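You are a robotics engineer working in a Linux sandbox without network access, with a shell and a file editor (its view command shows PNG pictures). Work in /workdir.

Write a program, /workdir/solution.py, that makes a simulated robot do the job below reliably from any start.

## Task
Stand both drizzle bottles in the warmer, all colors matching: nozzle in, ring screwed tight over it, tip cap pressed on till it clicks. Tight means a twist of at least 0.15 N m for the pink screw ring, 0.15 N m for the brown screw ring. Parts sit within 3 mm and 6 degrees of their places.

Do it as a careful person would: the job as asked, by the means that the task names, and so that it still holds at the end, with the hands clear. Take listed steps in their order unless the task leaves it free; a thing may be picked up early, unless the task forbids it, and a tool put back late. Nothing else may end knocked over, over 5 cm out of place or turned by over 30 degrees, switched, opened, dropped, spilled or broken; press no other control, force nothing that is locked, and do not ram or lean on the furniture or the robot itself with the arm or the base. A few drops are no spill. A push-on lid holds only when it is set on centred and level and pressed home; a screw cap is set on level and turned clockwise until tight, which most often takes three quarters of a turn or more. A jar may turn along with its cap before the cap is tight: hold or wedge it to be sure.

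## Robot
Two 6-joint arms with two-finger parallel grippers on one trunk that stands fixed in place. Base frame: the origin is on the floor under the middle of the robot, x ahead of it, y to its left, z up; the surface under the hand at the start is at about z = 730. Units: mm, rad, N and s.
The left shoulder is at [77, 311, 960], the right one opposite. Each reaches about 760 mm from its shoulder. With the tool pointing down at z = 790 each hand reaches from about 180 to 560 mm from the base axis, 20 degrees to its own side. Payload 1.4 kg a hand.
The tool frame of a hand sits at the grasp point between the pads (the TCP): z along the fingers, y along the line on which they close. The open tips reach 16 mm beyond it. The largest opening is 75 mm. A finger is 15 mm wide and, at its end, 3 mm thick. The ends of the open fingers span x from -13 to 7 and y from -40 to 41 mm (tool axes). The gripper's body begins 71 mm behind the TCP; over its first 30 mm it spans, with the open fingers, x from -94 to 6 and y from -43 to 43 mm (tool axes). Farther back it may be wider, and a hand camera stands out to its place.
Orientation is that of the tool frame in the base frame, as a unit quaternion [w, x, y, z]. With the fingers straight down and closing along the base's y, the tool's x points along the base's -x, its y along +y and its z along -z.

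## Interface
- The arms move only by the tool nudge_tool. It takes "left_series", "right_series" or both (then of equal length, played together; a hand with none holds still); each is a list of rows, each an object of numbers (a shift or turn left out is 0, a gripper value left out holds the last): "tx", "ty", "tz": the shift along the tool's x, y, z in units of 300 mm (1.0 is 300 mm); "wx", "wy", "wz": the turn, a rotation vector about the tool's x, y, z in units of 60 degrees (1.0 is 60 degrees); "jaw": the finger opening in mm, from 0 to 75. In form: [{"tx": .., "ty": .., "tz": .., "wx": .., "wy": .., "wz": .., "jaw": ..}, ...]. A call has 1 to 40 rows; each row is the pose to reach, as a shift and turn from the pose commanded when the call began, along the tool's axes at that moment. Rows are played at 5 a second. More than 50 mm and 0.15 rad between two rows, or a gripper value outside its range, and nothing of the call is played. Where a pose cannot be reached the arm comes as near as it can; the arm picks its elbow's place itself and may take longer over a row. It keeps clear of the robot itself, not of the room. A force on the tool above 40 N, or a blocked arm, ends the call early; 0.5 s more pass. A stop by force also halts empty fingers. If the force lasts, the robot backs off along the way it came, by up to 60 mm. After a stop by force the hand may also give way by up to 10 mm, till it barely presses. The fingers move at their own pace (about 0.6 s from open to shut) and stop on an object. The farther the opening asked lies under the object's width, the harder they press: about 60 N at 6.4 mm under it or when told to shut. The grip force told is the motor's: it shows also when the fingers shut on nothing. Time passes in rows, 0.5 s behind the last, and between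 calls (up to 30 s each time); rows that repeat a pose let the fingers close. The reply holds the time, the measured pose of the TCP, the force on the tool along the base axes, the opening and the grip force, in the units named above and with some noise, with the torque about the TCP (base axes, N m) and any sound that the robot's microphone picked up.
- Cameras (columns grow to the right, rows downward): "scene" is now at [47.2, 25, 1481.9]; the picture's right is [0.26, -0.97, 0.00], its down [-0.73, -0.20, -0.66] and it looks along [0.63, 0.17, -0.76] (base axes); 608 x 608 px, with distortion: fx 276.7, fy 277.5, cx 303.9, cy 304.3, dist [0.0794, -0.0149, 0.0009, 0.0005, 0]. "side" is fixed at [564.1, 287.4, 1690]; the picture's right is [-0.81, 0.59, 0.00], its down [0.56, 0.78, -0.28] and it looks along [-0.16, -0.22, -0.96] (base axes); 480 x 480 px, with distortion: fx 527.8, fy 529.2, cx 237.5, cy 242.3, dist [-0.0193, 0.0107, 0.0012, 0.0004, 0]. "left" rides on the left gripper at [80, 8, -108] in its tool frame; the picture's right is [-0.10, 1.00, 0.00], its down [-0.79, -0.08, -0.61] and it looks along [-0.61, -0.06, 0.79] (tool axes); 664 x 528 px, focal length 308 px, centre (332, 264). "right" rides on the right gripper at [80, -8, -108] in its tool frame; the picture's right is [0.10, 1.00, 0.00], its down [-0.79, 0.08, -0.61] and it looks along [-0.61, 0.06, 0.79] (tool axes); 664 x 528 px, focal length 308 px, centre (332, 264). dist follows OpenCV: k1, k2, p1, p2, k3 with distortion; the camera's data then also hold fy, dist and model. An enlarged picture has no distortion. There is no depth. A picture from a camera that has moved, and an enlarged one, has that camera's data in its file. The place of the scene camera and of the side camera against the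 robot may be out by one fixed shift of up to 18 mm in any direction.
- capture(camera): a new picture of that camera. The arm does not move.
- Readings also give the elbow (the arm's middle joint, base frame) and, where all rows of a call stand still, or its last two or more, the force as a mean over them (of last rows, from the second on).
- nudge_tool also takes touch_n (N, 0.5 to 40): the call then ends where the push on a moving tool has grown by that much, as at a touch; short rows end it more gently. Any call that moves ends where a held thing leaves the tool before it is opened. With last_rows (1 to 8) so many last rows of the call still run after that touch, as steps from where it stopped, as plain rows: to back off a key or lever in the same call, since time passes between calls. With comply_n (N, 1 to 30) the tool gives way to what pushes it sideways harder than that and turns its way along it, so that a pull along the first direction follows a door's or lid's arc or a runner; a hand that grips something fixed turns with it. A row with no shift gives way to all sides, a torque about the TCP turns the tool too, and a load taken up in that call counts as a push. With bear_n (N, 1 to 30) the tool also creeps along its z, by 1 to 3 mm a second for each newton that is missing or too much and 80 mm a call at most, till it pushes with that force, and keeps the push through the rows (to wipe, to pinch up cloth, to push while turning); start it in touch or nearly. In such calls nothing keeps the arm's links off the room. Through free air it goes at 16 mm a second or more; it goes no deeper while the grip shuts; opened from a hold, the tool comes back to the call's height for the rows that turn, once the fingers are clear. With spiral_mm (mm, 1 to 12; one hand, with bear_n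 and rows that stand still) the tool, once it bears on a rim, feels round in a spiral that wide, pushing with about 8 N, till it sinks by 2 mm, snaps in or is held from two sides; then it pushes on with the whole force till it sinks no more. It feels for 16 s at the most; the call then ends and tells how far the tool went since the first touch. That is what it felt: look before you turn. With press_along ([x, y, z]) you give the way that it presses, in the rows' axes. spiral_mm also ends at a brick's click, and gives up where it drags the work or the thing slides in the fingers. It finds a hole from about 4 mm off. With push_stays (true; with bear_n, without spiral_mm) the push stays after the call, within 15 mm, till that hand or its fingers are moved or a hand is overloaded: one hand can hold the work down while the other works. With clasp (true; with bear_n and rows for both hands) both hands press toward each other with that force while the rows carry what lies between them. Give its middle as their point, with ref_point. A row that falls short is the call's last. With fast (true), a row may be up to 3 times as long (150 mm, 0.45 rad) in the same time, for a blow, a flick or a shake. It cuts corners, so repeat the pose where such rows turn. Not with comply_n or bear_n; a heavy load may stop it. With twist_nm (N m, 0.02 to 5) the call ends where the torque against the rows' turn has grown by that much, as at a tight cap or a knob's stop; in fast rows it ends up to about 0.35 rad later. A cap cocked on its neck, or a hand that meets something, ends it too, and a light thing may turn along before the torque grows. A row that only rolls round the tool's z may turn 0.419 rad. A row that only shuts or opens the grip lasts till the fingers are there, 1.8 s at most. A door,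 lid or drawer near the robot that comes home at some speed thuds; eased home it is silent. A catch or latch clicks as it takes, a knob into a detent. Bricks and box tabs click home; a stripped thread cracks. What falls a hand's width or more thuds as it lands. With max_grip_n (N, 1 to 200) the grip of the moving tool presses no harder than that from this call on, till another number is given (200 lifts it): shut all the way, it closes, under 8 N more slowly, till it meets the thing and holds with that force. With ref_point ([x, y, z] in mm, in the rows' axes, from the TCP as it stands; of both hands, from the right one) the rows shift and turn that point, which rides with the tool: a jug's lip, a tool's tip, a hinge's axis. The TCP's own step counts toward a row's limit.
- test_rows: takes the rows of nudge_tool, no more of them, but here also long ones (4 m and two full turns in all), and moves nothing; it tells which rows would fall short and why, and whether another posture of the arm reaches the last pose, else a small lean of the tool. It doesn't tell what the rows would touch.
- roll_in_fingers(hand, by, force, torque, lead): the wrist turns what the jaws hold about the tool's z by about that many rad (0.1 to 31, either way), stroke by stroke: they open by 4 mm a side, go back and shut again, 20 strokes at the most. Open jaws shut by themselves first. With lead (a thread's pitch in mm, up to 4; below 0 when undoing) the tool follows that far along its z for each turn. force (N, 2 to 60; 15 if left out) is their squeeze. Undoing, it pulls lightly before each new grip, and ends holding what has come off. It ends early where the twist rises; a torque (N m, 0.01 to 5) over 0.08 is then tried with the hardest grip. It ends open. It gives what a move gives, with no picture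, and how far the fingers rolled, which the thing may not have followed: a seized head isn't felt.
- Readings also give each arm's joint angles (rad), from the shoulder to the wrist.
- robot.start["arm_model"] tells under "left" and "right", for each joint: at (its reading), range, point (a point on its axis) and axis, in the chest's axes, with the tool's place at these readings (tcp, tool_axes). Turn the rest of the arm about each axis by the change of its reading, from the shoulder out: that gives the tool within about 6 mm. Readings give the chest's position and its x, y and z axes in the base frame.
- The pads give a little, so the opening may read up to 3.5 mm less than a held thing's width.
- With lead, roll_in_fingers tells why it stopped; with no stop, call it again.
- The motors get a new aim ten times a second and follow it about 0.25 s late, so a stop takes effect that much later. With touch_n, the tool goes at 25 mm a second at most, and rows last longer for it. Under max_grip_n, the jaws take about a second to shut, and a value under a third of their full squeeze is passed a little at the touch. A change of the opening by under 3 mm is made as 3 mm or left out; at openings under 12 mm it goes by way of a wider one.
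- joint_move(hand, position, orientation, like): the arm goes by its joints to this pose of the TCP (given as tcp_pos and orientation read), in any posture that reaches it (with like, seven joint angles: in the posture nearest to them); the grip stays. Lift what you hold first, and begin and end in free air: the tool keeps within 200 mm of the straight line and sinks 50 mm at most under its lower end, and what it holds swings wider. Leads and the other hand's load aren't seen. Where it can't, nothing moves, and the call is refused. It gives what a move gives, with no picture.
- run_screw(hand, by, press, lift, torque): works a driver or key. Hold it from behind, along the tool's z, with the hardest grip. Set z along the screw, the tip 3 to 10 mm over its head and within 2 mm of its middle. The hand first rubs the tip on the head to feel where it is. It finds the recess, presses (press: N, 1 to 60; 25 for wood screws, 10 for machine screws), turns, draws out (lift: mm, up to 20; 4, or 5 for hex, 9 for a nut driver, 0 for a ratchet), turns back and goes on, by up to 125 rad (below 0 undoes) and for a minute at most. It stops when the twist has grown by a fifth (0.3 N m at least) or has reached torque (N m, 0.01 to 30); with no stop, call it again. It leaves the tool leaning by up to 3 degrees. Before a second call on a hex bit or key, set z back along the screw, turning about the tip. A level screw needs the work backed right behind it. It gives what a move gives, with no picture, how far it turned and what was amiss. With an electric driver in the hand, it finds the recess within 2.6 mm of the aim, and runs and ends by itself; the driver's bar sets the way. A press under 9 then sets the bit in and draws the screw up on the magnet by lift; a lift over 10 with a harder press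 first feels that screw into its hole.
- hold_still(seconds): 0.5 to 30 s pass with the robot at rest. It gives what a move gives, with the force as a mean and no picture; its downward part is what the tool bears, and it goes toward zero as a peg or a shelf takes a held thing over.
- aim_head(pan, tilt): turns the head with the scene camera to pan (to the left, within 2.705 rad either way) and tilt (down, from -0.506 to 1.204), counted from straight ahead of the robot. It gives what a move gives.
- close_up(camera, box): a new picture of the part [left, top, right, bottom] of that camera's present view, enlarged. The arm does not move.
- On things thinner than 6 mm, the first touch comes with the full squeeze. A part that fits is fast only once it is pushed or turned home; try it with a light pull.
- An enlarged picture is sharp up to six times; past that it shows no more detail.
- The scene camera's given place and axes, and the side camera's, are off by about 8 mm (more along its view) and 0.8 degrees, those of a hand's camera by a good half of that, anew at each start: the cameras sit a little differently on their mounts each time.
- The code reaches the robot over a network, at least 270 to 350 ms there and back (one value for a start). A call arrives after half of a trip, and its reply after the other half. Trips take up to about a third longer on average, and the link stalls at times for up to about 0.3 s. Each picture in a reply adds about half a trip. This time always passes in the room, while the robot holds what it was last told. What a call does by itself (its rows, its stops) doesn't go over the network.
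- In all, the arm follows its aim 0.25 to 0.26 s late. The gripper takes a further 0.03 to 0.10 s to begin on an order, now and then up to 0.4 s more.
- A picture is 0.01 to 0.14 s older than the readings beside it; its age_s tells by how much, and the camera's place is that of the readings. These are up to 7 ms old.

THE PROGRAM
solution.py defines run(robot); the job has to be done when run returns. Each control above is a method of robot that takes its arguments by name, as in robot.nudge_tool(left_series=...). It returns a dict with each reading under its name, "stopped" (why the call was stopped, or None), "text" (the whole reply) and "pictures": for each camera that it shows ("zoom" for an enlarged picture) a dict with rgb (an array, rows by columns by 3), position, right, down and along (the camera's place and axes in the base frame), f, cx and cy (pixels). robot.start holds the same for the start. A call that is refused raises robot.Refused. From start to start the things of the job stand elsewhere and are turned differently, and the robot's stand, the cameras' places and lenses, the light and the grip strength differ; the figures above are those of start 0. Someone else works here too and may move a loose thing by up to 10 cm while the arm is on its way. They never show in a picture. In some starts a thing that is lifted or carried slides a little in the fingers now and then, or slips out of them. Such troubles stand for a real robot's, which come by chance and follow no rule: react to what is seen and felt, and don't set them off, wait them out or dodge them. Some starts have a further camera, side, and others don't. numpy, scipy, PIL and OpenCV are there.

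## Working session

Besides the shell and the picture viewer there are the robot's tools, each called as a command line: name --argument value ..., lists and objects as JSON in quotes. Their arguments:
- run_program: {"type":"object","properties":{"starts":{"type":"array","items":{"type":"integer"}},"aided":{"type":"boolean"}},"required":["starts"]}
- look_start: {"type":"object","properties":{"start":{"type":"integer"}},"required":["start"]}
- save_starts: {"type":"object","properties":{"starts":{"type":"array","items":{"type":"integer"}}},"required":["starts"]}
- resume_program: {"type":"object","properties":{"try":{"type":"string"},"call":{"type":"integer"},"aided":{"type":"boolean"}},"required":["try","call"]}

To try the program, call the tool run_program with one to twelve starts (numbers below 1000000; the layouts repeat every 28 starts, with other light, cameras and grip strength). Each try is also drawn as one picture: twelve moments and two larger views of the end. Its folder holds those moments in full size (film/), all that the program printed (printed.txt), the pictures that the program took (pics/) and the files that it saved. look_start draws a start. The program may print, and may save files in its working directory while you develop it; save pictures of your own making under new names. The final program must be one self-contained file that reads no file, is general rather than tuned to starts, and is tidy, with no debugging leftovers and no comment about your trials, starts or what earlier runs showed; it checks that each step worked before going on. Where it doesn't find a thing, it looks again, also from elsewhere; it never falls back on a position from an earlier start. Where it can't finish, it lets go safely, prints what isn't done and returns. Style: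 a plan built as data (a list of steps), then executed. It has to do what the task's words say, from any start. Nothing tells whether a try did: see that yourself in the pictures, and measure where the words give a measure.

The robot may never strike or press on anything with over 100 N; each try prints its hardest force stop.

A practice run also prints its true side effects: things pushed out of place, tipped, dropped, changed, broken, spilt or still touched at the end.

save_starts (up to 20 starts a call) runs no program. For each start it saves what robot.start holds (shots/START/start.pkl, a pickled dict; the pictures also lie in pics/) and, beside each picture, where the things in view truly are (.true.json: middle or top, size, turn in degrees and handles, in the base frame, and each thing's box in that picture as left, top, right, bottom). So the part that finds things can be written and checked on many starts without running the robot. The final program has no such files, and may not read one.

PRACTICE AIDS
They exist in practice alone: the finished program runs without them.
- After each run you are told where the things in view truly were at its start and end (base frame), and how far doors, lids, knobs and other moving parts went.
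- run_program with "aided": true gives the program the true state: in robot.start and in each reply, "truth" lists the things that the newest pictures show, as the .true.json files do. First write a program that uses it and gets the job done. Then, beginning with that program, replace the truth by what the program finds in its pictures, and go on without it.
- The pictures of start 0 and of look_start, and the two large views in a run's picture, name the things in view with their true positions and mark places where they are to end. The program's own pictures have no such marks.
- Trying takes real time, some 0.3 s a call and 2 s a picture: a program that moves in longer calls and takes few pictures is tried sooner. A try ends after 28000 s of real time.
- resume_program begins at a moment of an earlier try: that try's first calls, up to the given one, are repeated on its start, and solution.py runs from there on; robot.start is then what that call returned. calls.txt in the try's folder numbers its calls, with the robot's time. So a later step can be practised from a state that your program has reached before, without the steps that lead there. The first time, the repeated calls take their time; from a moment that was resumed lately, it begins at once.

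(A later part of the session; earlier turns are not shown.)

```bash
cd /workdir && cat src/3_vision.py
```

```text
# ---------------------------------------------------------------------------- vision

Fit = namedtuple("Fit", "pose quality count weight")
CONTRASTS = np.array([[1 / 3, 1 / 3, 1 / 3], [1.2, -1.2, 0], [0.4, 0.4, -0.8]], np.float32)
RAY_STEPS = np.r_[0.3:5:0.4, 5:30:1.0, 30:130:2.5]
TABLE_GRID = np.mgrid[230:750:60, -370:640:60, 0:1].reshape(3, -1).T


def soft_step(value, edge, width):
    return np.clip(0.5 + (value - edge) / (2 * width), 0, 1)


class View:
    """A picture without distortion and the pose of the camera that took it."""

    def __init__(self, picture, pose=None, table_tint=(0, 0)):
        self.image = cv2.GaussianBlur(picture["rgb"].astype(np.float32), (0, 0), 0.8)
        self.focal, self.centre = picture["f"], np.array([picture["cx"], picture["cy"]]) - 0.5
        if pose is None:
            u, _, v = np.linalg.svd(np.c_[picture["right"], picture["down"], picture["along"]])
            pose = frame(u @ v, picture["position"])
        self.place(pose)
        self.size = np.array(self.image.shape[1::-1])
        self.open = np.ones(self.image.shape[:2], np.uint8)
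        light = np.log(cv2.GaussianBlur(self.image, (0, 0), 1.0) + 6)
        self.tint = light[..., [0, 2]] - light[..., [1]] - np.float32(table_tint)

    def place(self, pose):
        self.pose, self.eye = pose, pose[:3, 3]

    def local(self, points):
        return (np.asarray(points, float) - self.eye) @ self.pose[:3, :3]

    def pixels(self, points):
        local = self.local(points)
        return local[..., :2] / np.maximum(local[..., 2:], 5) * self.focal + self.centre

    def shows(self, points, slack):
        """Whether all the points are in the picture, give or take so many millimetres."""
        beyond = abs(self.pixels(points) - self.size / 2) - self.size / 2
        return self.local(points)[:, 2].min() > 40 and beyond.max() < slack * self.scale(points[0])

    def scale(self, point):
        """Pixels to a millimetre at that point."""
        return self.focal / max(self.local(point)[2], 5)

    def at_height(self, pixel, z):
        ray = self.pose[:3, :3] @ np.r_[(pixel - self.centre) / self.focal, 1]
        return self.eye + ray * (z - self.eye[2]) / min(ray[2], -0.05)

    def silhouette(self, pieces, pose, corner=(0, 0), zoom=1.0, size=None):
        mask = np.zeros((self.size if size is None else size)[::-1], np.uint8)
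        for piece in pieces:
            pixels = (self.pixels(apply(pose, piece)) - corner) * zoom
            hull = cv2.convexHull(np.rint(np.clip(pixels, -2e4, 2e4) * 8).astype(np.int32))
            cv2.fillConvexPoly(mask, hull, 1, shift=3)
        return mask

    def hide(self, pieces, pose, margin=5):
        self.open &= 1 - cv2.dilate(self.silhouette(pieces, pose), np.ones((2 * margin + 1,) * 2, np.uint8))

    def without(self, colours):
        """This view with whatever has one of these colours hidden."""
        view = copy(self)
        coloured = np.uint8(sum(map(self.colour, colours)) > 0.5)
        view.open = self.open & (1 - cv2.dilate(coloured, np.ones((3, 3), np.uint8)))
        return view

    def colour(self, name):
        """How much each pixel has this colour, judged by its tint against the table's."""
        red, blue, green = self.tint[..., 0], self.tint[..., 1], self.image[..., 1]
        light, bluish = green / np.percentile(green, 80), soft_step(blue, 0.1, 0.03)
        pink = soft_step(red + blue, 0.44, 0.08) * bluish
        brown = soft_step(red - 0.45 * light, 0.12, 0.05) * (1 - bluish) * (1 - soft_step(light, 0.7, 0.1))
        cream = soft_step(red, 0.06, 0.04) * (1 - pink - brown) * soft_step(light, 0.3, 0.1)
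        return {"pink": pink, "brown": brown, "cream": cream, "table": 1 - soft_step(red, 0.09, 0.03)}[name]

    def share(self, name, pieces, pose):
        """The share of the unhidden part of a silhouette that has this colour, and that part's share."""
        whole = self.silhouette(pieces, pose)
        seen = (whole & self.open) > 0
        return (self.colour(name)[seen].mean(), seen.sum() / whole.sum()) if seen.any() else (0.0, 0.0)

    def profiles(self, edges, reach):
        """Edge strength across each edge sample that is in view: those samples, normals, strengths."""
        pixel = self.pixels(edges[:, :3])
        shown = ((pixel > 4) & (pixel < self.size - 5)).all(1) & (self.local(edges[:, :3])[:, 2] > 10)
        shown[shown] = self.open[tuple(pixel[shown, ::-1].astype(int).T)] > 0
        edges, pixel = edges[shown], pixel[shown]
        if len(edges) < 12:
            return None
        along = unit(self.pixels(edges[:, :3] + 0.05 * edges[:, 3:]) - pixel + 1e-9)
        normal = along[:, ::-1] * (1, -1)
        across = pixel[:, None] + np.arange(-reach - 1, reach + 2)[:, None] * normal[:, None]
        rgb = sum(cv2.remap(self.image, (across + k * along[:, None]).astype(np.float32), None,
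                            cv2.INTER_LINEAR, borderMode=cv2.BORDER_REPLICATE) for k in (-2, 0, 2)) / 3
        light = gaussian_filter1d(rgb.mean(2), 4, axis=1, mode="nearest")[:, 1:-1]
        return edges[:, :3], normal, norm((rgb[:, 2:] - rgb[:, :-2]) @ CONTRASTS.T, axis=2) / (light + 25)

    def slopes(self, points, normal, about):
        """How far edge samples move along their normals for a step of their shape."""
        local = self.local(points)
        by_shift = np.c_[normal / local[:, 2:], -(normal * local[:, :2]).sum(1) / local[:, 2] ** 2]
        by_shift = self.focal * by_shift @ self.pose[:3, :3].T
        return np.c_[by_shift, np.cross(points - about, by_shift)]


def visible_edges(view, shape, pose, others):
    """The shape's edge samples, in its own frame, that neither it nor the other things cover."""
    edges = shape.edges(apply(inv(pose), view.eye))
    points = apply(pose, edges[:, :3])
    rays = points[:, None] + RAY_STEPS[:, None] * unit(view.eye - points)[:, None]
    covered = shape.inside(apply(inv(pose), rays)).any(1)
    for other in others:
        if norm(rays[::7, ::5] - other.middle, axis=2).min() < other.shape.radius + other.shape.height:
            covered |= other.shape.inside(apply(inv(other.pose), rays)).any(1)
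    return edges[~covered]


def placed(pose, edges):
    return np.c_[apply(pose, edges[:, :3]), edges[:, 3:] @ pose[:3, :3].T]


def search_edges(view, edges_at, pose, middle, spread):
    """A coarse pose, from many trial steps within the spread scored by the edges they land on."""
    random, spread = np.random.default_rng(0), np.array(spread, float)
    for _ in range(5):
        about, edges = apply(pose, middle), placed(pose, edges_at(pose))
        seen = view.profiles(edges, 1)
        if seen is None:
            break
        slopes = view.slopes(*seen[:2], about)
        blur = np.sqrt(np.mean(slopes ** 2 @ spread ** 2))
        reach = int(min(3 * blur + 4, 200))
        strength = view.profiles(edges, reach)[2]
        strength = np.maximum(strength - gaussian_filter1d(strength, 6, axis=1), 0)
        strength = gaussian_filter1d(strength / (strength + 0.03), max(blur / 8, 0.8), axis=1)
        steps = np.vstack([np.zeros(6), random.normal(size=(3000, 6)) * spread])
        for scatter in (0.3, 0.18, 0.1, 0.06):
            landed = np.clip(np.rint(steps @ slopes.T).astype(int) + reach, 0, 2 * reach)
            score = strength[np.arange(len(slopes)), landed].mean(1)
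            best = steps[np.argsort(-score * np.exp(-0.01 * ((steps / spread) ** 2).sum(1)))[:30]]
            steps = np.vstack([best, np.repeat(best, 40, 0) + random.normal(size=(1200, 6)) * spread * scatter])
        pose, spread = stepped(pose, best[0], about), spread * 0.4
        if blur < 4:
            break
    return pose


def nearest_peaks(strength, tolerance):
    """For each profile, the offset and strength of a strong edge near its middle."""
    offsets = np.arange(strength.shape[1] - 2) - (strength.shape[1] // 2 - 1)
    inner, rows = strength[:, 1:-1], np.arange(len(strength))
    peak = (inner >= strength[:, :-2]) & (inner >= strength[:, 2:])
    best = (peak * np.sqrt(inner) * np.exp(-0.5 * (offsets / tolerance) ** 2)).argmax(1)
    before, top, after = (strength[rows, best + k] for k in range(3))
    fraction = np.clip(0.5 * (before - after) / np.minimum(before - 2 * top + after, -1e-9), -0.5, 0.5)
    return offsets[best] + fraction, top * peak[rows, best]


def fit_edges(view, edges_at, guess, middle, spread):
    """The pose near the guess at which the edges lie best on those of the picture.

    Its quality is the share of edge samples that found an edge, in the direction where that is least.
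    """
    pose, prior = search_edges(view, edges_at, guess, middle, spread), 0.1 / np.square(spread)
    for tolerance in (4, 3, 2, 1.5, 1.5, 1.2):
        about = apply(pose, middle)
        seen = view.profiles(placed(pose, edges_at(pose)), int(3 * tolerance) + 2)
        if seen is None:
            return Fit(guess, 0.0, 0, np.zeros((6, 6)))
        slopes = view.slopes(*seen[:2], about)
        offset, strength = nearest_peaks(seen[2], tolerance)
        pull, step = prior * step_between(pose, guess, middle), np.zeros(6)
        for _ in range(6):
            trust = strength ** 2 / (strength ** 2 + 0.04 ** 2)
            trust /= (1 + ((offset - slopes @ step) / (0.5 * tolerance)) ** 2) ** 2
            weight = (slopes * trust[:, None]).T @ slopes
            step = np.linalg.solve(weight + np.diag(prior), slopes.T @ (trust * offset) + pull)
        pose = stepped(pose, step, about)
    matched = (abs(offset - slopes @ step) < 1.3) & (strength > 0.025)
    normal = seen[1]
    shares = np.linalg.eigvals(np.linalg.solve(normal.T @ normal + np.eye(2), normal[matched].T @ normal[matched]))
    return Fit(pose, shares.real.min(), len(matched), weight)


def match_colour(view, thing, colour_map, pose, reach):
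    """Slide the thing's silhouette over a colour map: its score and pose where it fits best."""
    shape, middle = thing.shape, apply(pose, thing.shape.middle)
    outline = view.pixels(apply(pose, np.vstack(shape.pieces)))
    zoom = min(1.0, 44 / np.ptp(outline, axis=0).max())
    slack = int(reach * view.scale(middle) * zoom) + 1
    corner, size = outline.min(0) - 7 / zoom, (np.ptp(outline, axis=0) * zoom + 15).astype(int)
    whole = view.silhouette(shape.pieces, pose, corner, zoom, size)
    face = view.silhouette([shape.pieces[0][:4]], pose, corner, zoom, size) if thing.kind == "warmer" else whole
    band = cv2.dilate(whole, cv2.getStructuringElement(cv2.MORPH_ELLIPSE, (11, 11))) - whole
    window = np.float32([[zoom, 0, slack - corner[0] * zoom], [0, zoom, slack - corner[1] * zoom]])
    coloured, shown = (cv2.warpAffine(layer, window, tuple(map(int, size + 2 * slack)))
                       for layer in (colour_map * view.open, np.float32(view.open)))

    def mean(mask):
        hits, count = (cv2.matchTemplate(layer, np.float32(mask), cv2.TM_CCORR) for layer in (coloured, shown))
        return hits / np.maximum(count, 0.5 * mask.sum() + 1)

    _, score, _, best = cv2.minMaxLoc(mean(face) - mean(band))
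    pixel = view.pixels(middle) + (np.array(best) - slack) / zoom
    return score, moved(pose, view.at_height(pixel, middle[2]) - middle)


def fit_thing(view, thing, guess, shift, tilt, yaw, others=()):
    """Fit a thing's edges near a guess that may be out by about this shift, tilt and yaw."""
    spread = [shift] * 3 + [tilt, tilt, 1e-4 if isinstance(thing.shape, Lathe) else yaw]
    return fit_edges(view, lambda pose: visible_edges(view, thing.shape, pose, others),
                     guess, thing.shape.middle, spread)


def likely_poses(view, thing):
    """Scores and upright poses, best first, at which the thing's silhouette matches its colour."""
    shape, colour_map, trials, best = thing.shape, view.colour(thing.colour), [], []
    for place in TABLE_GRID + Z * thing.foot_z:
        pixel, reach = view.pixels(place + shape.middle), 40 * view.scale(place)
        (left, top), (right, bottom) = np.clip([pixel - reach, pixel + reach], 0, view.size).astype(int)
        if view.shows(place[None], 15) and colour_map[top:bottom, left:right].sum() > 0.03 * reach ** 2:
            trials += [match_colour(view, thing, colour_map, frame(turn(Z * yaw), place), 38) for yaw in shape.yaws]
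    for score, guess in sorted(trials, key=lambda trial: -trial[0]):
        if score > 0.35 and len(best) < 5 and all(norm((guess - pose)[:3, 3]) > 22 for _, pose in best):
            best.append(max((match_colour(view, thing, colour_map, guess @ frame(turn(Z * yaw * DEG)), 15)
                             for yaw in (-7, 0, 7)), key=lambda trial: trial[0]))
    return best


def spot(view, thing, doubt):
    """Look all over a view, whose level is in this doubt, for a standing thing: its pose or None."""
    view, shape = view.without(colour for colour in COLOURS if colour != thing.colour), thing.shape
    best, needed = None, 1.38
    for score, guess in likely_poses(view, thing):
        if score > max(0.5, needed - 0.97) and view.shows(apply(guess, np.vstack(shape.pieces)), 8):
            fit = fit_thing(view, thing, guess, 3 + 100 * doubt, doubt, 6 * DEG)
            if fit.quality > max(0.6, needed - score) and fit.count > 40:
                middle = view.at_height(view.pixels(apply(fit.pose, shape.middle)), thing.foot_z + shape.middle[2])
                best, needed = frame(turn(Z * heading(fit.pose[:3, 0])), middle - shape.middle), score + fit.quality
    return best


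def label_order(view, warmer):
    """1 if the view shows the pink label at the warmer's +x end, -1 if at the other, 0 if unclear."""
    side = 1 if apply(inv(warmer.pose), view.eye)[1] > 0 else -1
    blues = []
    for end in (1, -1):
        label = warmer.shape.labels[end, side]
        mask = (view.silhouette([0.3 * label.mean(0) + 0.7 * label], warmer.pose) & view.open) > 0
        if mask.sum() < 150 or np.median(view.tint[mask, 0]) < 0.12:
            return 0
        blues.append(np.median(view.tint[mask, 1]))
    return int(np.sign(blues[0] - blues[1])) if abs(blues[0] - blues[1]) > 0.1 else 0
```

```bash
cd /workdir && cat src/4_arm.py
```

```text
# ---------------------------------------------------------------------------- arms

LOWEST = np.array([-2.583, -1.536, 0.45, -1.536, 0.035, -2.059])
HIGHEST = np.array([3.019, 2.059, 3.054, 1.536, 3.107, 2.059])
STIFFNESS = np.array([80, 80, 80, 10, 10, 10]) * 1000.0     # N mm per rad
LEAD = np.array([[-4, -16, -10, -8, -8, -6], [3, 11, 8, 4, 8, 6]]) / 1000     # friction, going down and up
UPPER_ARM, FOREARM, WRIST, HAND = 264.0, np.array([245.0, 0, 60]), 74.0, np.array([166.3, 0, -44])
TOOL_AXES = turn(Y * np.pi / 2)
PINCH = np.array([-0.5, 0, 16])     # the middle between the finger tips, in the tool frame

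# One finger's corners, y counted outward from its pad: three on the near side, three on the far.
FINGER = np.array([[5.08, 2.8, 15.15], [5.35, 7.57, -12.48], [5.44, 27.52, -60.27],
                   [3.95, 0.45, 15.95], [-7.43, -0.53, 11.82], [-51.22, 2.24, -36.83]])
FINGER_EDGES = np.vstack([line(FINGER[0], FINGER[1], 10, 0.12), line(FINGER[1], FINGER[2], 26, 0.1)[:22],
                          line(FINGER[3], FINGER[4], 5, 0.2), line(FINGER[4], FINGER[5], 26, 0.1),
                          line(FINGER[3], FINGER[0], 3, 0.25)])
FINGER_HULL = np.vstack([FINGER, [[5, 0, -62], [-51, 28, -62]]])
FINGER_POINTS = np.vstack([FINGER_EDGES[::3, :3], FINGER, line(FINGER[3], FINGER_HULL[6], 8)[:, :3]])
PALM = np.vstack([oblong(50, 70, -62, -44), oblong(50, 70, -95, -44)])
BODY_POINTS = np.vstack([loop(oblong(50, 45, -66, -44), 6)[:, :3], line((10, 0, -80), (70, 0, -110), 5)[:, :3],
                         line((100, -26, -92), (100, 26, -92), 4)[:, :3],
                         line((115, -26, -112), (115, 26, -112), 4)[:, :3]])


def both_fingers(rows, jaw):
    """Points or edge samples of one finger, set out for both at this opening."""
    rows = rows + np.eye(rows.shape[1])[1] * jaw / 2
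    return [rows, rows * np.resize([1, -1, 1], rows.shape[1])]


def pinch_pose(point, yaw, tilt):
    """The tool with its finger tips round a point, pointing down and by the tilt toward the yaw."""
    rotation = turn(Z * yaw) @ turn(-Y * tilt) @ np.diag([-1.0, 1, -1])
    return frame(rotation, point - rotation @ PINCH)


class Link:
    """The robot with its newest readings."""

    def __init__(self, robot):
        self.robot, self.readings = robot, robot.start
        self.sounds = ""

    def call(self, control, **arguments):
        try:
            reply = getattr(self.robot, control)(**arguments)
        except self.robot.Refused as refusal:
            raise Setback(f"{control} was refused: {refusal}") from None
        self.sounds += str(reply.get("heard") or "")
        if "left_tcp_pos" in reply:
            self.readings = reply
        return reply

    def enlarged(self, camera, view, points, margin):
        """A new enlarged picture of where the points lie in that camera's whole view."""
        pixels = np.clip(view.pixels(points), 0, view.size)
        middle = (pixels.min(0) + pixels.max(0)) / 2
        extent = np.ptp(pixels, axis=0) + 2 * margin * view.scale(np.mean(points, 0))
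        half = view.size * np.clip((extent / view.size).max(), 1 / 6, 1) / 2
        middle = np.clip(middle, half, view.size - half)
        box = [int(round(v)) for v in np.r_[middle - half, middle + half]]
        return self.call("close_up", camera=camera, box=box)["pictures"]["zoom"]


class Arm:
    """One arm with its hand camera.

    The joints are soft, stick, and read a little off. The arm learns those offsets from level
    things that it sees, and aims each joint ahead of its goal by what its friction holds back.
    """

    def __init__(self, link, side):
        self.link, self.side, self.sign = link, side, 1 if side == "left" else -1
        self.base = np.array([60.0, 300 * self.sign, 0]) + np.round(link.readings["chest position"])
        self.offsets, self.doubt = np.zeros(6), np.diag(np.full(6, 0.03 ** 2))
        self.sightings = []
        self.lead = LEAD
        self.held, self.grip = None, None
        self.aim, self.anchored = self.joints, False
        along, right = unit(np.array([-0.6092, -0.0597 * self.sign, 0.7908])), X * -0.0975 * self.sign + Y * 0.9952
        down = unit(np.cross(along, right))
        self.mount = frame(np.c_[np.cross(down, along), down, along], (79.8, 7.9 * self.sign, -107.5))
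        self.lens = View(link.readings["pictures"][side])
        self.table_tint = np.median(self.lens.tint[20:200, 200:460], axis=(0, 1))

    # ---- kinematics

    def chain(self, joints):
        """The tool's pose, and each joint's axis and a point on it."""
        rotation, position, axes, points = np.eye(3), self.base, [], []
        for axis, angle, link in zip((-self.sign * Z, Y, Y, Y, self.sign * Z, -self.sign * X),
                                     joints - np.array([0, 0, 1, 0, 1, 0]) * np.pi / 2,
                                     (20 * X, UPPER_ARM * Z, FOREARM, WRIST * X, 0 * X, HAND)):
            axes.append(rotation @ axis)
            points.append(position)
            rotation = rotation @ turn(axis * angle)
            position = position + rotation @ link
        return frame(rotation @ TOOL_AXES, position), np.array(axes), np.array(points)

    def forward(self, joints):
        return self.chain(joints)[0]

    def jacobian(self, joints, point):
        _, axes, points = self.chain(joints)
        return np.c_[np.cross(axes, point - points), axes].T

    def inverse(self, pose):
        """The joint angles for a pose, or None beyond the arm's length."""
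        hand = pose[:3, :3] @ TOOL_AXES.T
        wrist = pose[:3, 3] - hand @ HAND - self.base
        swing = heading(wrist)
        hand = turn(-Z * swing) @ hand
        pitch, yaw = np.arctan2(-hand[2, 0], hand[0, 0]), np.arcsin(np.clip(hand[1, 0], -1, 1))
        roll = np.arctan2(*((turn(Y * pitch) @ turn(Z * yaw)).T @ hand)[[2, 1], 1])
        out, up = norm(wrist[:2]) - 20 - WRIST * np.cos(pitch), wrist[2] + WRIST * np.sin(pitch)
        forearm = norm(FOREARM)
        bend = (out ** 2 + up ** 2 - UPPER_ARM ** 2 - forearm ** 2) / (2 * UPPER_ARM * forearm)
        if abs(bend) > 1:
            return None
        bend = np.arccos(bend)
        shoulder = np.arctan2(out, up) - np.arctan2(forearm * np.sin(bend), UPPER_ARM + forearm * np.cos(bend))
        elbow = bend + np.arctan2(FOREARM[2], FOREARM[0])
        return np.array([-self.sign * swing, shoulder, elbow, pitch - shoulder - elbow + np.pi / 2,
                         np.pi / 2 + self.sign * yaw, -self.sign * roll])

    def margin(self, pose):
        """How far the joints stay from their limits at a pose; below zero if it is out of reach."""
        joints = self.inverse(pose)
        if joints is None:
            return -1.0
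        return min((joints - self.offsets - LOWEST).min(), (HIGHEST - joints + self.offsets).min())

    def outward(self, point):
        return heading(point - self.base)

    # ---- readings

    def reading(self, name):
        return np.array(self.link.readings[f"{self.side}_{name}"], float)

    @property
    def joints(self):
        """The joint readings, sharpened by the finer reading of the tool's position."""
        joints = self.reading("joint angles")[[0, 1, 3, 4, 5, 6]]
        position = self.forward(joints)[:3, 3]
        return joints + np.linalg.pinv(self.jacobian(joints, position)[:3]) @ (self.reading("tcp_pos") - position)

    @property
    def tool(self):
        return self.forward(self.joints + self.offsets)

    @property
    def jaw(self):
        return float(self.reading("opening"))

    @property
    def twist(self):
        """The torque with which the tool turns clockwise, seen from above."""
        return self.reading("moment")[2]

    # ---- camera

    def look(self, points, margin):
        """An enlarged view of the points."""
        self.lens.place(self.tool @ self.mount)
        return View(self.link.enlarged(self.side, self.lens, points, margin), self.lens.pose, self.table_tint)

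    def look_past_hand(self, points, margin):
        """The same with the hand, and what it holds, hidden."""
        view = self.look(points, margin)
        view.hide(both_fingers(FINGER_HULL, self.jaw) + [PALM], self.tool)
        if self.held:
            view.hide(self.held.shape.pieces, self.tool @ self.grip)
        return view

    def find_mount(self, spread):
        """Learn how the camera sits on the hand from the outline of the fingers."""
        edges, tool = np.vstack(both_fingers(FINGER_EDGES, self.jaw)), self.tool
        view = self.look(apply(tool, edges[:, :3]), 6)
        fit = fit_edges(view, lambda pose: edges, tool, self.mount[:3, 3], [spread] * 3 + [0.3 * DEG] * 3)
        if fit.quality < 0.6:
            raise Setback(f"the {self.side} camera does not show its fingers clearly")
        self.mount = inv(fit.pose) @ view.pose

    def learn(self, thing, fit):
        """Improve the joint offsets by one more sight of a thing that stands level; return its pose."""
        middle = thing.shape.middle
        noise = np.diag(np.square([0.8, 0.8, 0.8, 0.3 * DEG, 0.3 * DEG, 0.3 * DEG]))
        weight = inv(4 * inv(fit.weight + 1e-4 * np.eye(6)) + noise)
        if isinstance(thing.shape, Lathe):
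            weight[5], weight[:, 5] = 0, 0
        on_tool, alike = inv(self.tool) @ fit.pose, np.eye(4)
        earlier = next((group for known, _, group in self.sightings[::-1] if known is thing), None)
        if earlier:
            before = self.forward(earlier[-1][0] + self.offsets) @ earlier[-1][1]
            point, yaw = apply(before, middle), heading((inv(fit.pose) @ before)[:3, 0])
            change = (self.jacobian(self.joints, point) - self.jacobian(earlier[-1][0], point))[:3]
            if norm(apply(fit.pose, middle) - point) > 2.5 + 3 * np.sqrt(np.trace(change @ self.doubt @ change.T)):
                earlier = None
            alike = frame(turn(Z * (yaw - wrapped(yaw, np.pi / 2))))
        if not earlier:
            earlier = []
            self.sightings.append((thing, thing.foot_z, earlier))
        earlier.append((self.joints, on_tool @ alike, weight))
        for _ in range(2):
            self.solve_offsets()
        return self.tool @ on_tool

    def solve_offsets(self):
        """One least-squares step on the offsets; where each sighted thing stood is left free."""
        total, pull = np.eye(6) / 0.03 ** 2, -self.offsets / 0.03 ** 2
        free = np.eye(6)[:, [0, 1, 2, 5]]
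        for thing, foot_z, group in self.sightings:
            middle = thing.shape.middle
            level = levelled(self.forward(group[0][0] + self.offsets) @ group[0][1], middle)
            normal, gradient = 1e-9 * np.eye(10), np.zeros(10)
            normal[8, 8], gradient[8] = 1 / 3 ** 2, (foot_z - level[2, 3]) / 3 ** 2
            for joints, on_tool, weight in group:
                pose = self.forward(joints + self.offsets) @ on_tool
                slopes = np.c_[self.jacobian(joints + self.offsets, apply(pose, middle)), -free]
                error = step_between(pose, level, middle)
                if isinstance(thing.shape, Lathe):
                    error[3:] = turn_onto(pose[:3, 2], Z)
                trust = weight / (1 + error[3:5] @ weight[3:5, 3:5] @ error[3:5] / 9 * (len(self.sightings) > 2))
                normal += slopes.T @ trust @ slopes
                gradient += slopes.T @ trust @ error
            coupling = normal[:6, 6:] @ inv(normal[6:, 6:])
            total += normal[:6, :6] - coupling @ normal[6:, :6]
            pull += gradient[:6] - coupling @ gradient[6:]
        self.doubt = inv(total)
        self.offsets = self.offsets + self.doubt @ pull

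    def forget(self, thing):
        """Keep earlier sights of a thing apart from later ones, as it is about to be moved."""
        self.sightings = [(Thing(known.kind, known.colour) if known is thing else known, *rest)
                          for known, *rest in self.sightings]

    @property
    def level_doubt(self):
        slopes = self.jacobian(self.joints, self.tool[:3, 3])[3:5]
        return np.sqrt(np.trace(slopes @ self.doubt @ slopes.T)) + 0.6 * DEG

    # ---- motion

    def anchor(self):
        """In free air: make the commanded pose known again by commanding one outright."""
        self.aim = self.joints + self.lead.mean(0) + self.bend(self.joints, None)
        pose = self.forward(self.aim)
        self.link.call("joint_move", hand=self.side, position=pose[:3, 3].tolist(),
                       orientation=np.roll(Rotation.from_matrix(pose[:3, :3]).as_quat(), 1).tolist())
        self.anchored = True

    def play(self, aims, jaw=None, **options):
        """Command joint aims, one a row. True if a twist, asked for in the options, ended them."""
        for first in range(0, len(aims), 40):
            start, rows = self.forward(self.aim), []
            poses = [self.forward(aim) for aim in aims[first:first + 40]]
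            for pose in poses:
                step = inv(start) @ pose
                values = np.r_[step[:3, 3] / 300, turn_vector(step[:3, :3]) / (60 * DEG)]
                rows.append(dict(zip(("tx", "ty", "tz", "wx", "wy", "wz"), values.tolist())))
                if jaw is not None:
                    rows[-1]["jaw"] = float(jaw)
            stopped = self.link.call("nudge_tool", **{f"{self.side}_series": rows}, **options)["stopped"]
            if stopped:
                at_tool = "now the measured" in stopped
                self.aim = self.joints if at_tool else self.aim_after_stop([self.aim, *aims[first:first + 40]])
                self.anchored = False
                break
            self.aim = aims[first + len(poses) - 1]
        twisted = bool(stopped) and "twist_nm" in options and "torque" in stopped
        if self.held:
            if stopped and not twisted:
                self.link.call("hold_still", seconds=1.5)
            self.held.pose = self.tool @ self.grip
            if self.jaw < 4:
                thing, self.held = self.held, None
                thing.pose = frame(position=np.r_[thing.middle[:2], TABLE_Z]) if not thing.seated else thing.pose
                raise Setback(f"the {thing} has slipped out of the fingers")
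        if stopped and not twisted:
            raise Setback(f"the {self.side} arm was {stopped}")
        return twisted

    def aim_after_stop(self, aims):
        """A stop leaves the command on its path, where that is nearest to the tool."""
        path = np.vstack([np.linspace(a, b, 8) for a, b in zip(aims, aims[1:])])
        here = self.forward(self.joints)
        return min(path, key=lambda aim: norm(step_between(here, self.forward(aim), 0 * Z) * np.repeat([1, 20], 3)))

    def follow(self, poses, force=None, rest=2, jaw=None, **options):
        """Move through close-set poses; with a force, press that hard at the finger tips as well."""
        joints, aims = self.joints, []
        lead = np.clip(self.aim - joints - self.bend(joints, None), *self.lead)
        for pose in poses:
            goal = self.inverse(pose)
            if goal is None:
                raise Setback(f"a pose is out of the {self.side} arm's reach")
            goal = goal - self.offsets
            way = goal - joints
            lead = np.clip(lead + 10 * way * (abs(way) > 0.0012), *self.lead)
            aims.append(np.clip(goal + lead + self.bend(goal, force), LOWEST + 0.01, HIGHEST - 0.01))
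            joints = goal
        twisted = self.play(self.spaced(aims) + aims[-1:] * rest, jaw, **options)
        if self.anchored and force is None and rest:
            miss = np.clip(joints - self.joints, -0.005, 0.005)
            driven = lead == self.lead
            self.lead = np.clip(self.lead + np.where(driven, 0.3, 0.1 * driven.any(0)) * miss, LEAD - 0.012, LEAD + 0.012)
        return twisted

    def bend(self, joints, force):
        """How far the joints give under the held thing's weight and a force at the finger tips."""
        tool, torque = self.forward(joints), np.zeros(6)
        if self.held:
            middle = apply(tool @ self.grip, Z * self.held.shape.height * 0.4)
            torque += self.jacobian(joints, middle)[2] * self.held.shape.weight
        if force is not None:
            torque += force @ self.jacobian(joints, apply(tool, PINCH))[:3]
        return torque / STIFFNESS

    def spaced(self, aims):
        """The aims with more put between those that lie too far apart for one row."""
        rows = [self.aim]
        for aim in aims:
            step = step_between(self.forward(rows[-1]), self.forward(aim), 0 * Z)
            count = int(max(norm(step[:3]) / 40, norm(step[3:]) / 0.13)) + 1
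            rows += list(np.linspace(rows[-1], aim, count + 1)[1:])
        return rows[1:]

    def move(self, goal, pace=8.0, **options):
        """Go straight to a pose, at so many millimetres a row."""
        self.follow(straight(self.tool, goal, pace)[1:], **options)

    def settle(self, goal, point=PINCH, within=1.3):
        """Correct the pose until a point on the tool is where the goal has it."""
        for _ in range(6):
            if norm(step_between(self.tool, goal, point)[:3] * (1, 1, 0.5)) < within:
                break
            self.move(goal)

    def relax(self):
        """Stay put, and push no more in any direction."""
        self.play(self.spaced([self.joints + self.lead.mean(0)]))

    def set_jaw(self, jaw, force=200):
        self.play([self.aim] * 3, jaw, max_grip_n=force)


def straight(start, end, pace):
    """Poses from start to end, both included, with the finger tips on a straight line."""
    step = step_between(start, end, PINCH)
    count = int(max(norm(step[:3]), 250 * norm(step[3:])) / pace) + 1
    return [stepped(start, step * share, apply(start, PINCH)) for share in np.linspace(0, 1, count + 1)]
```

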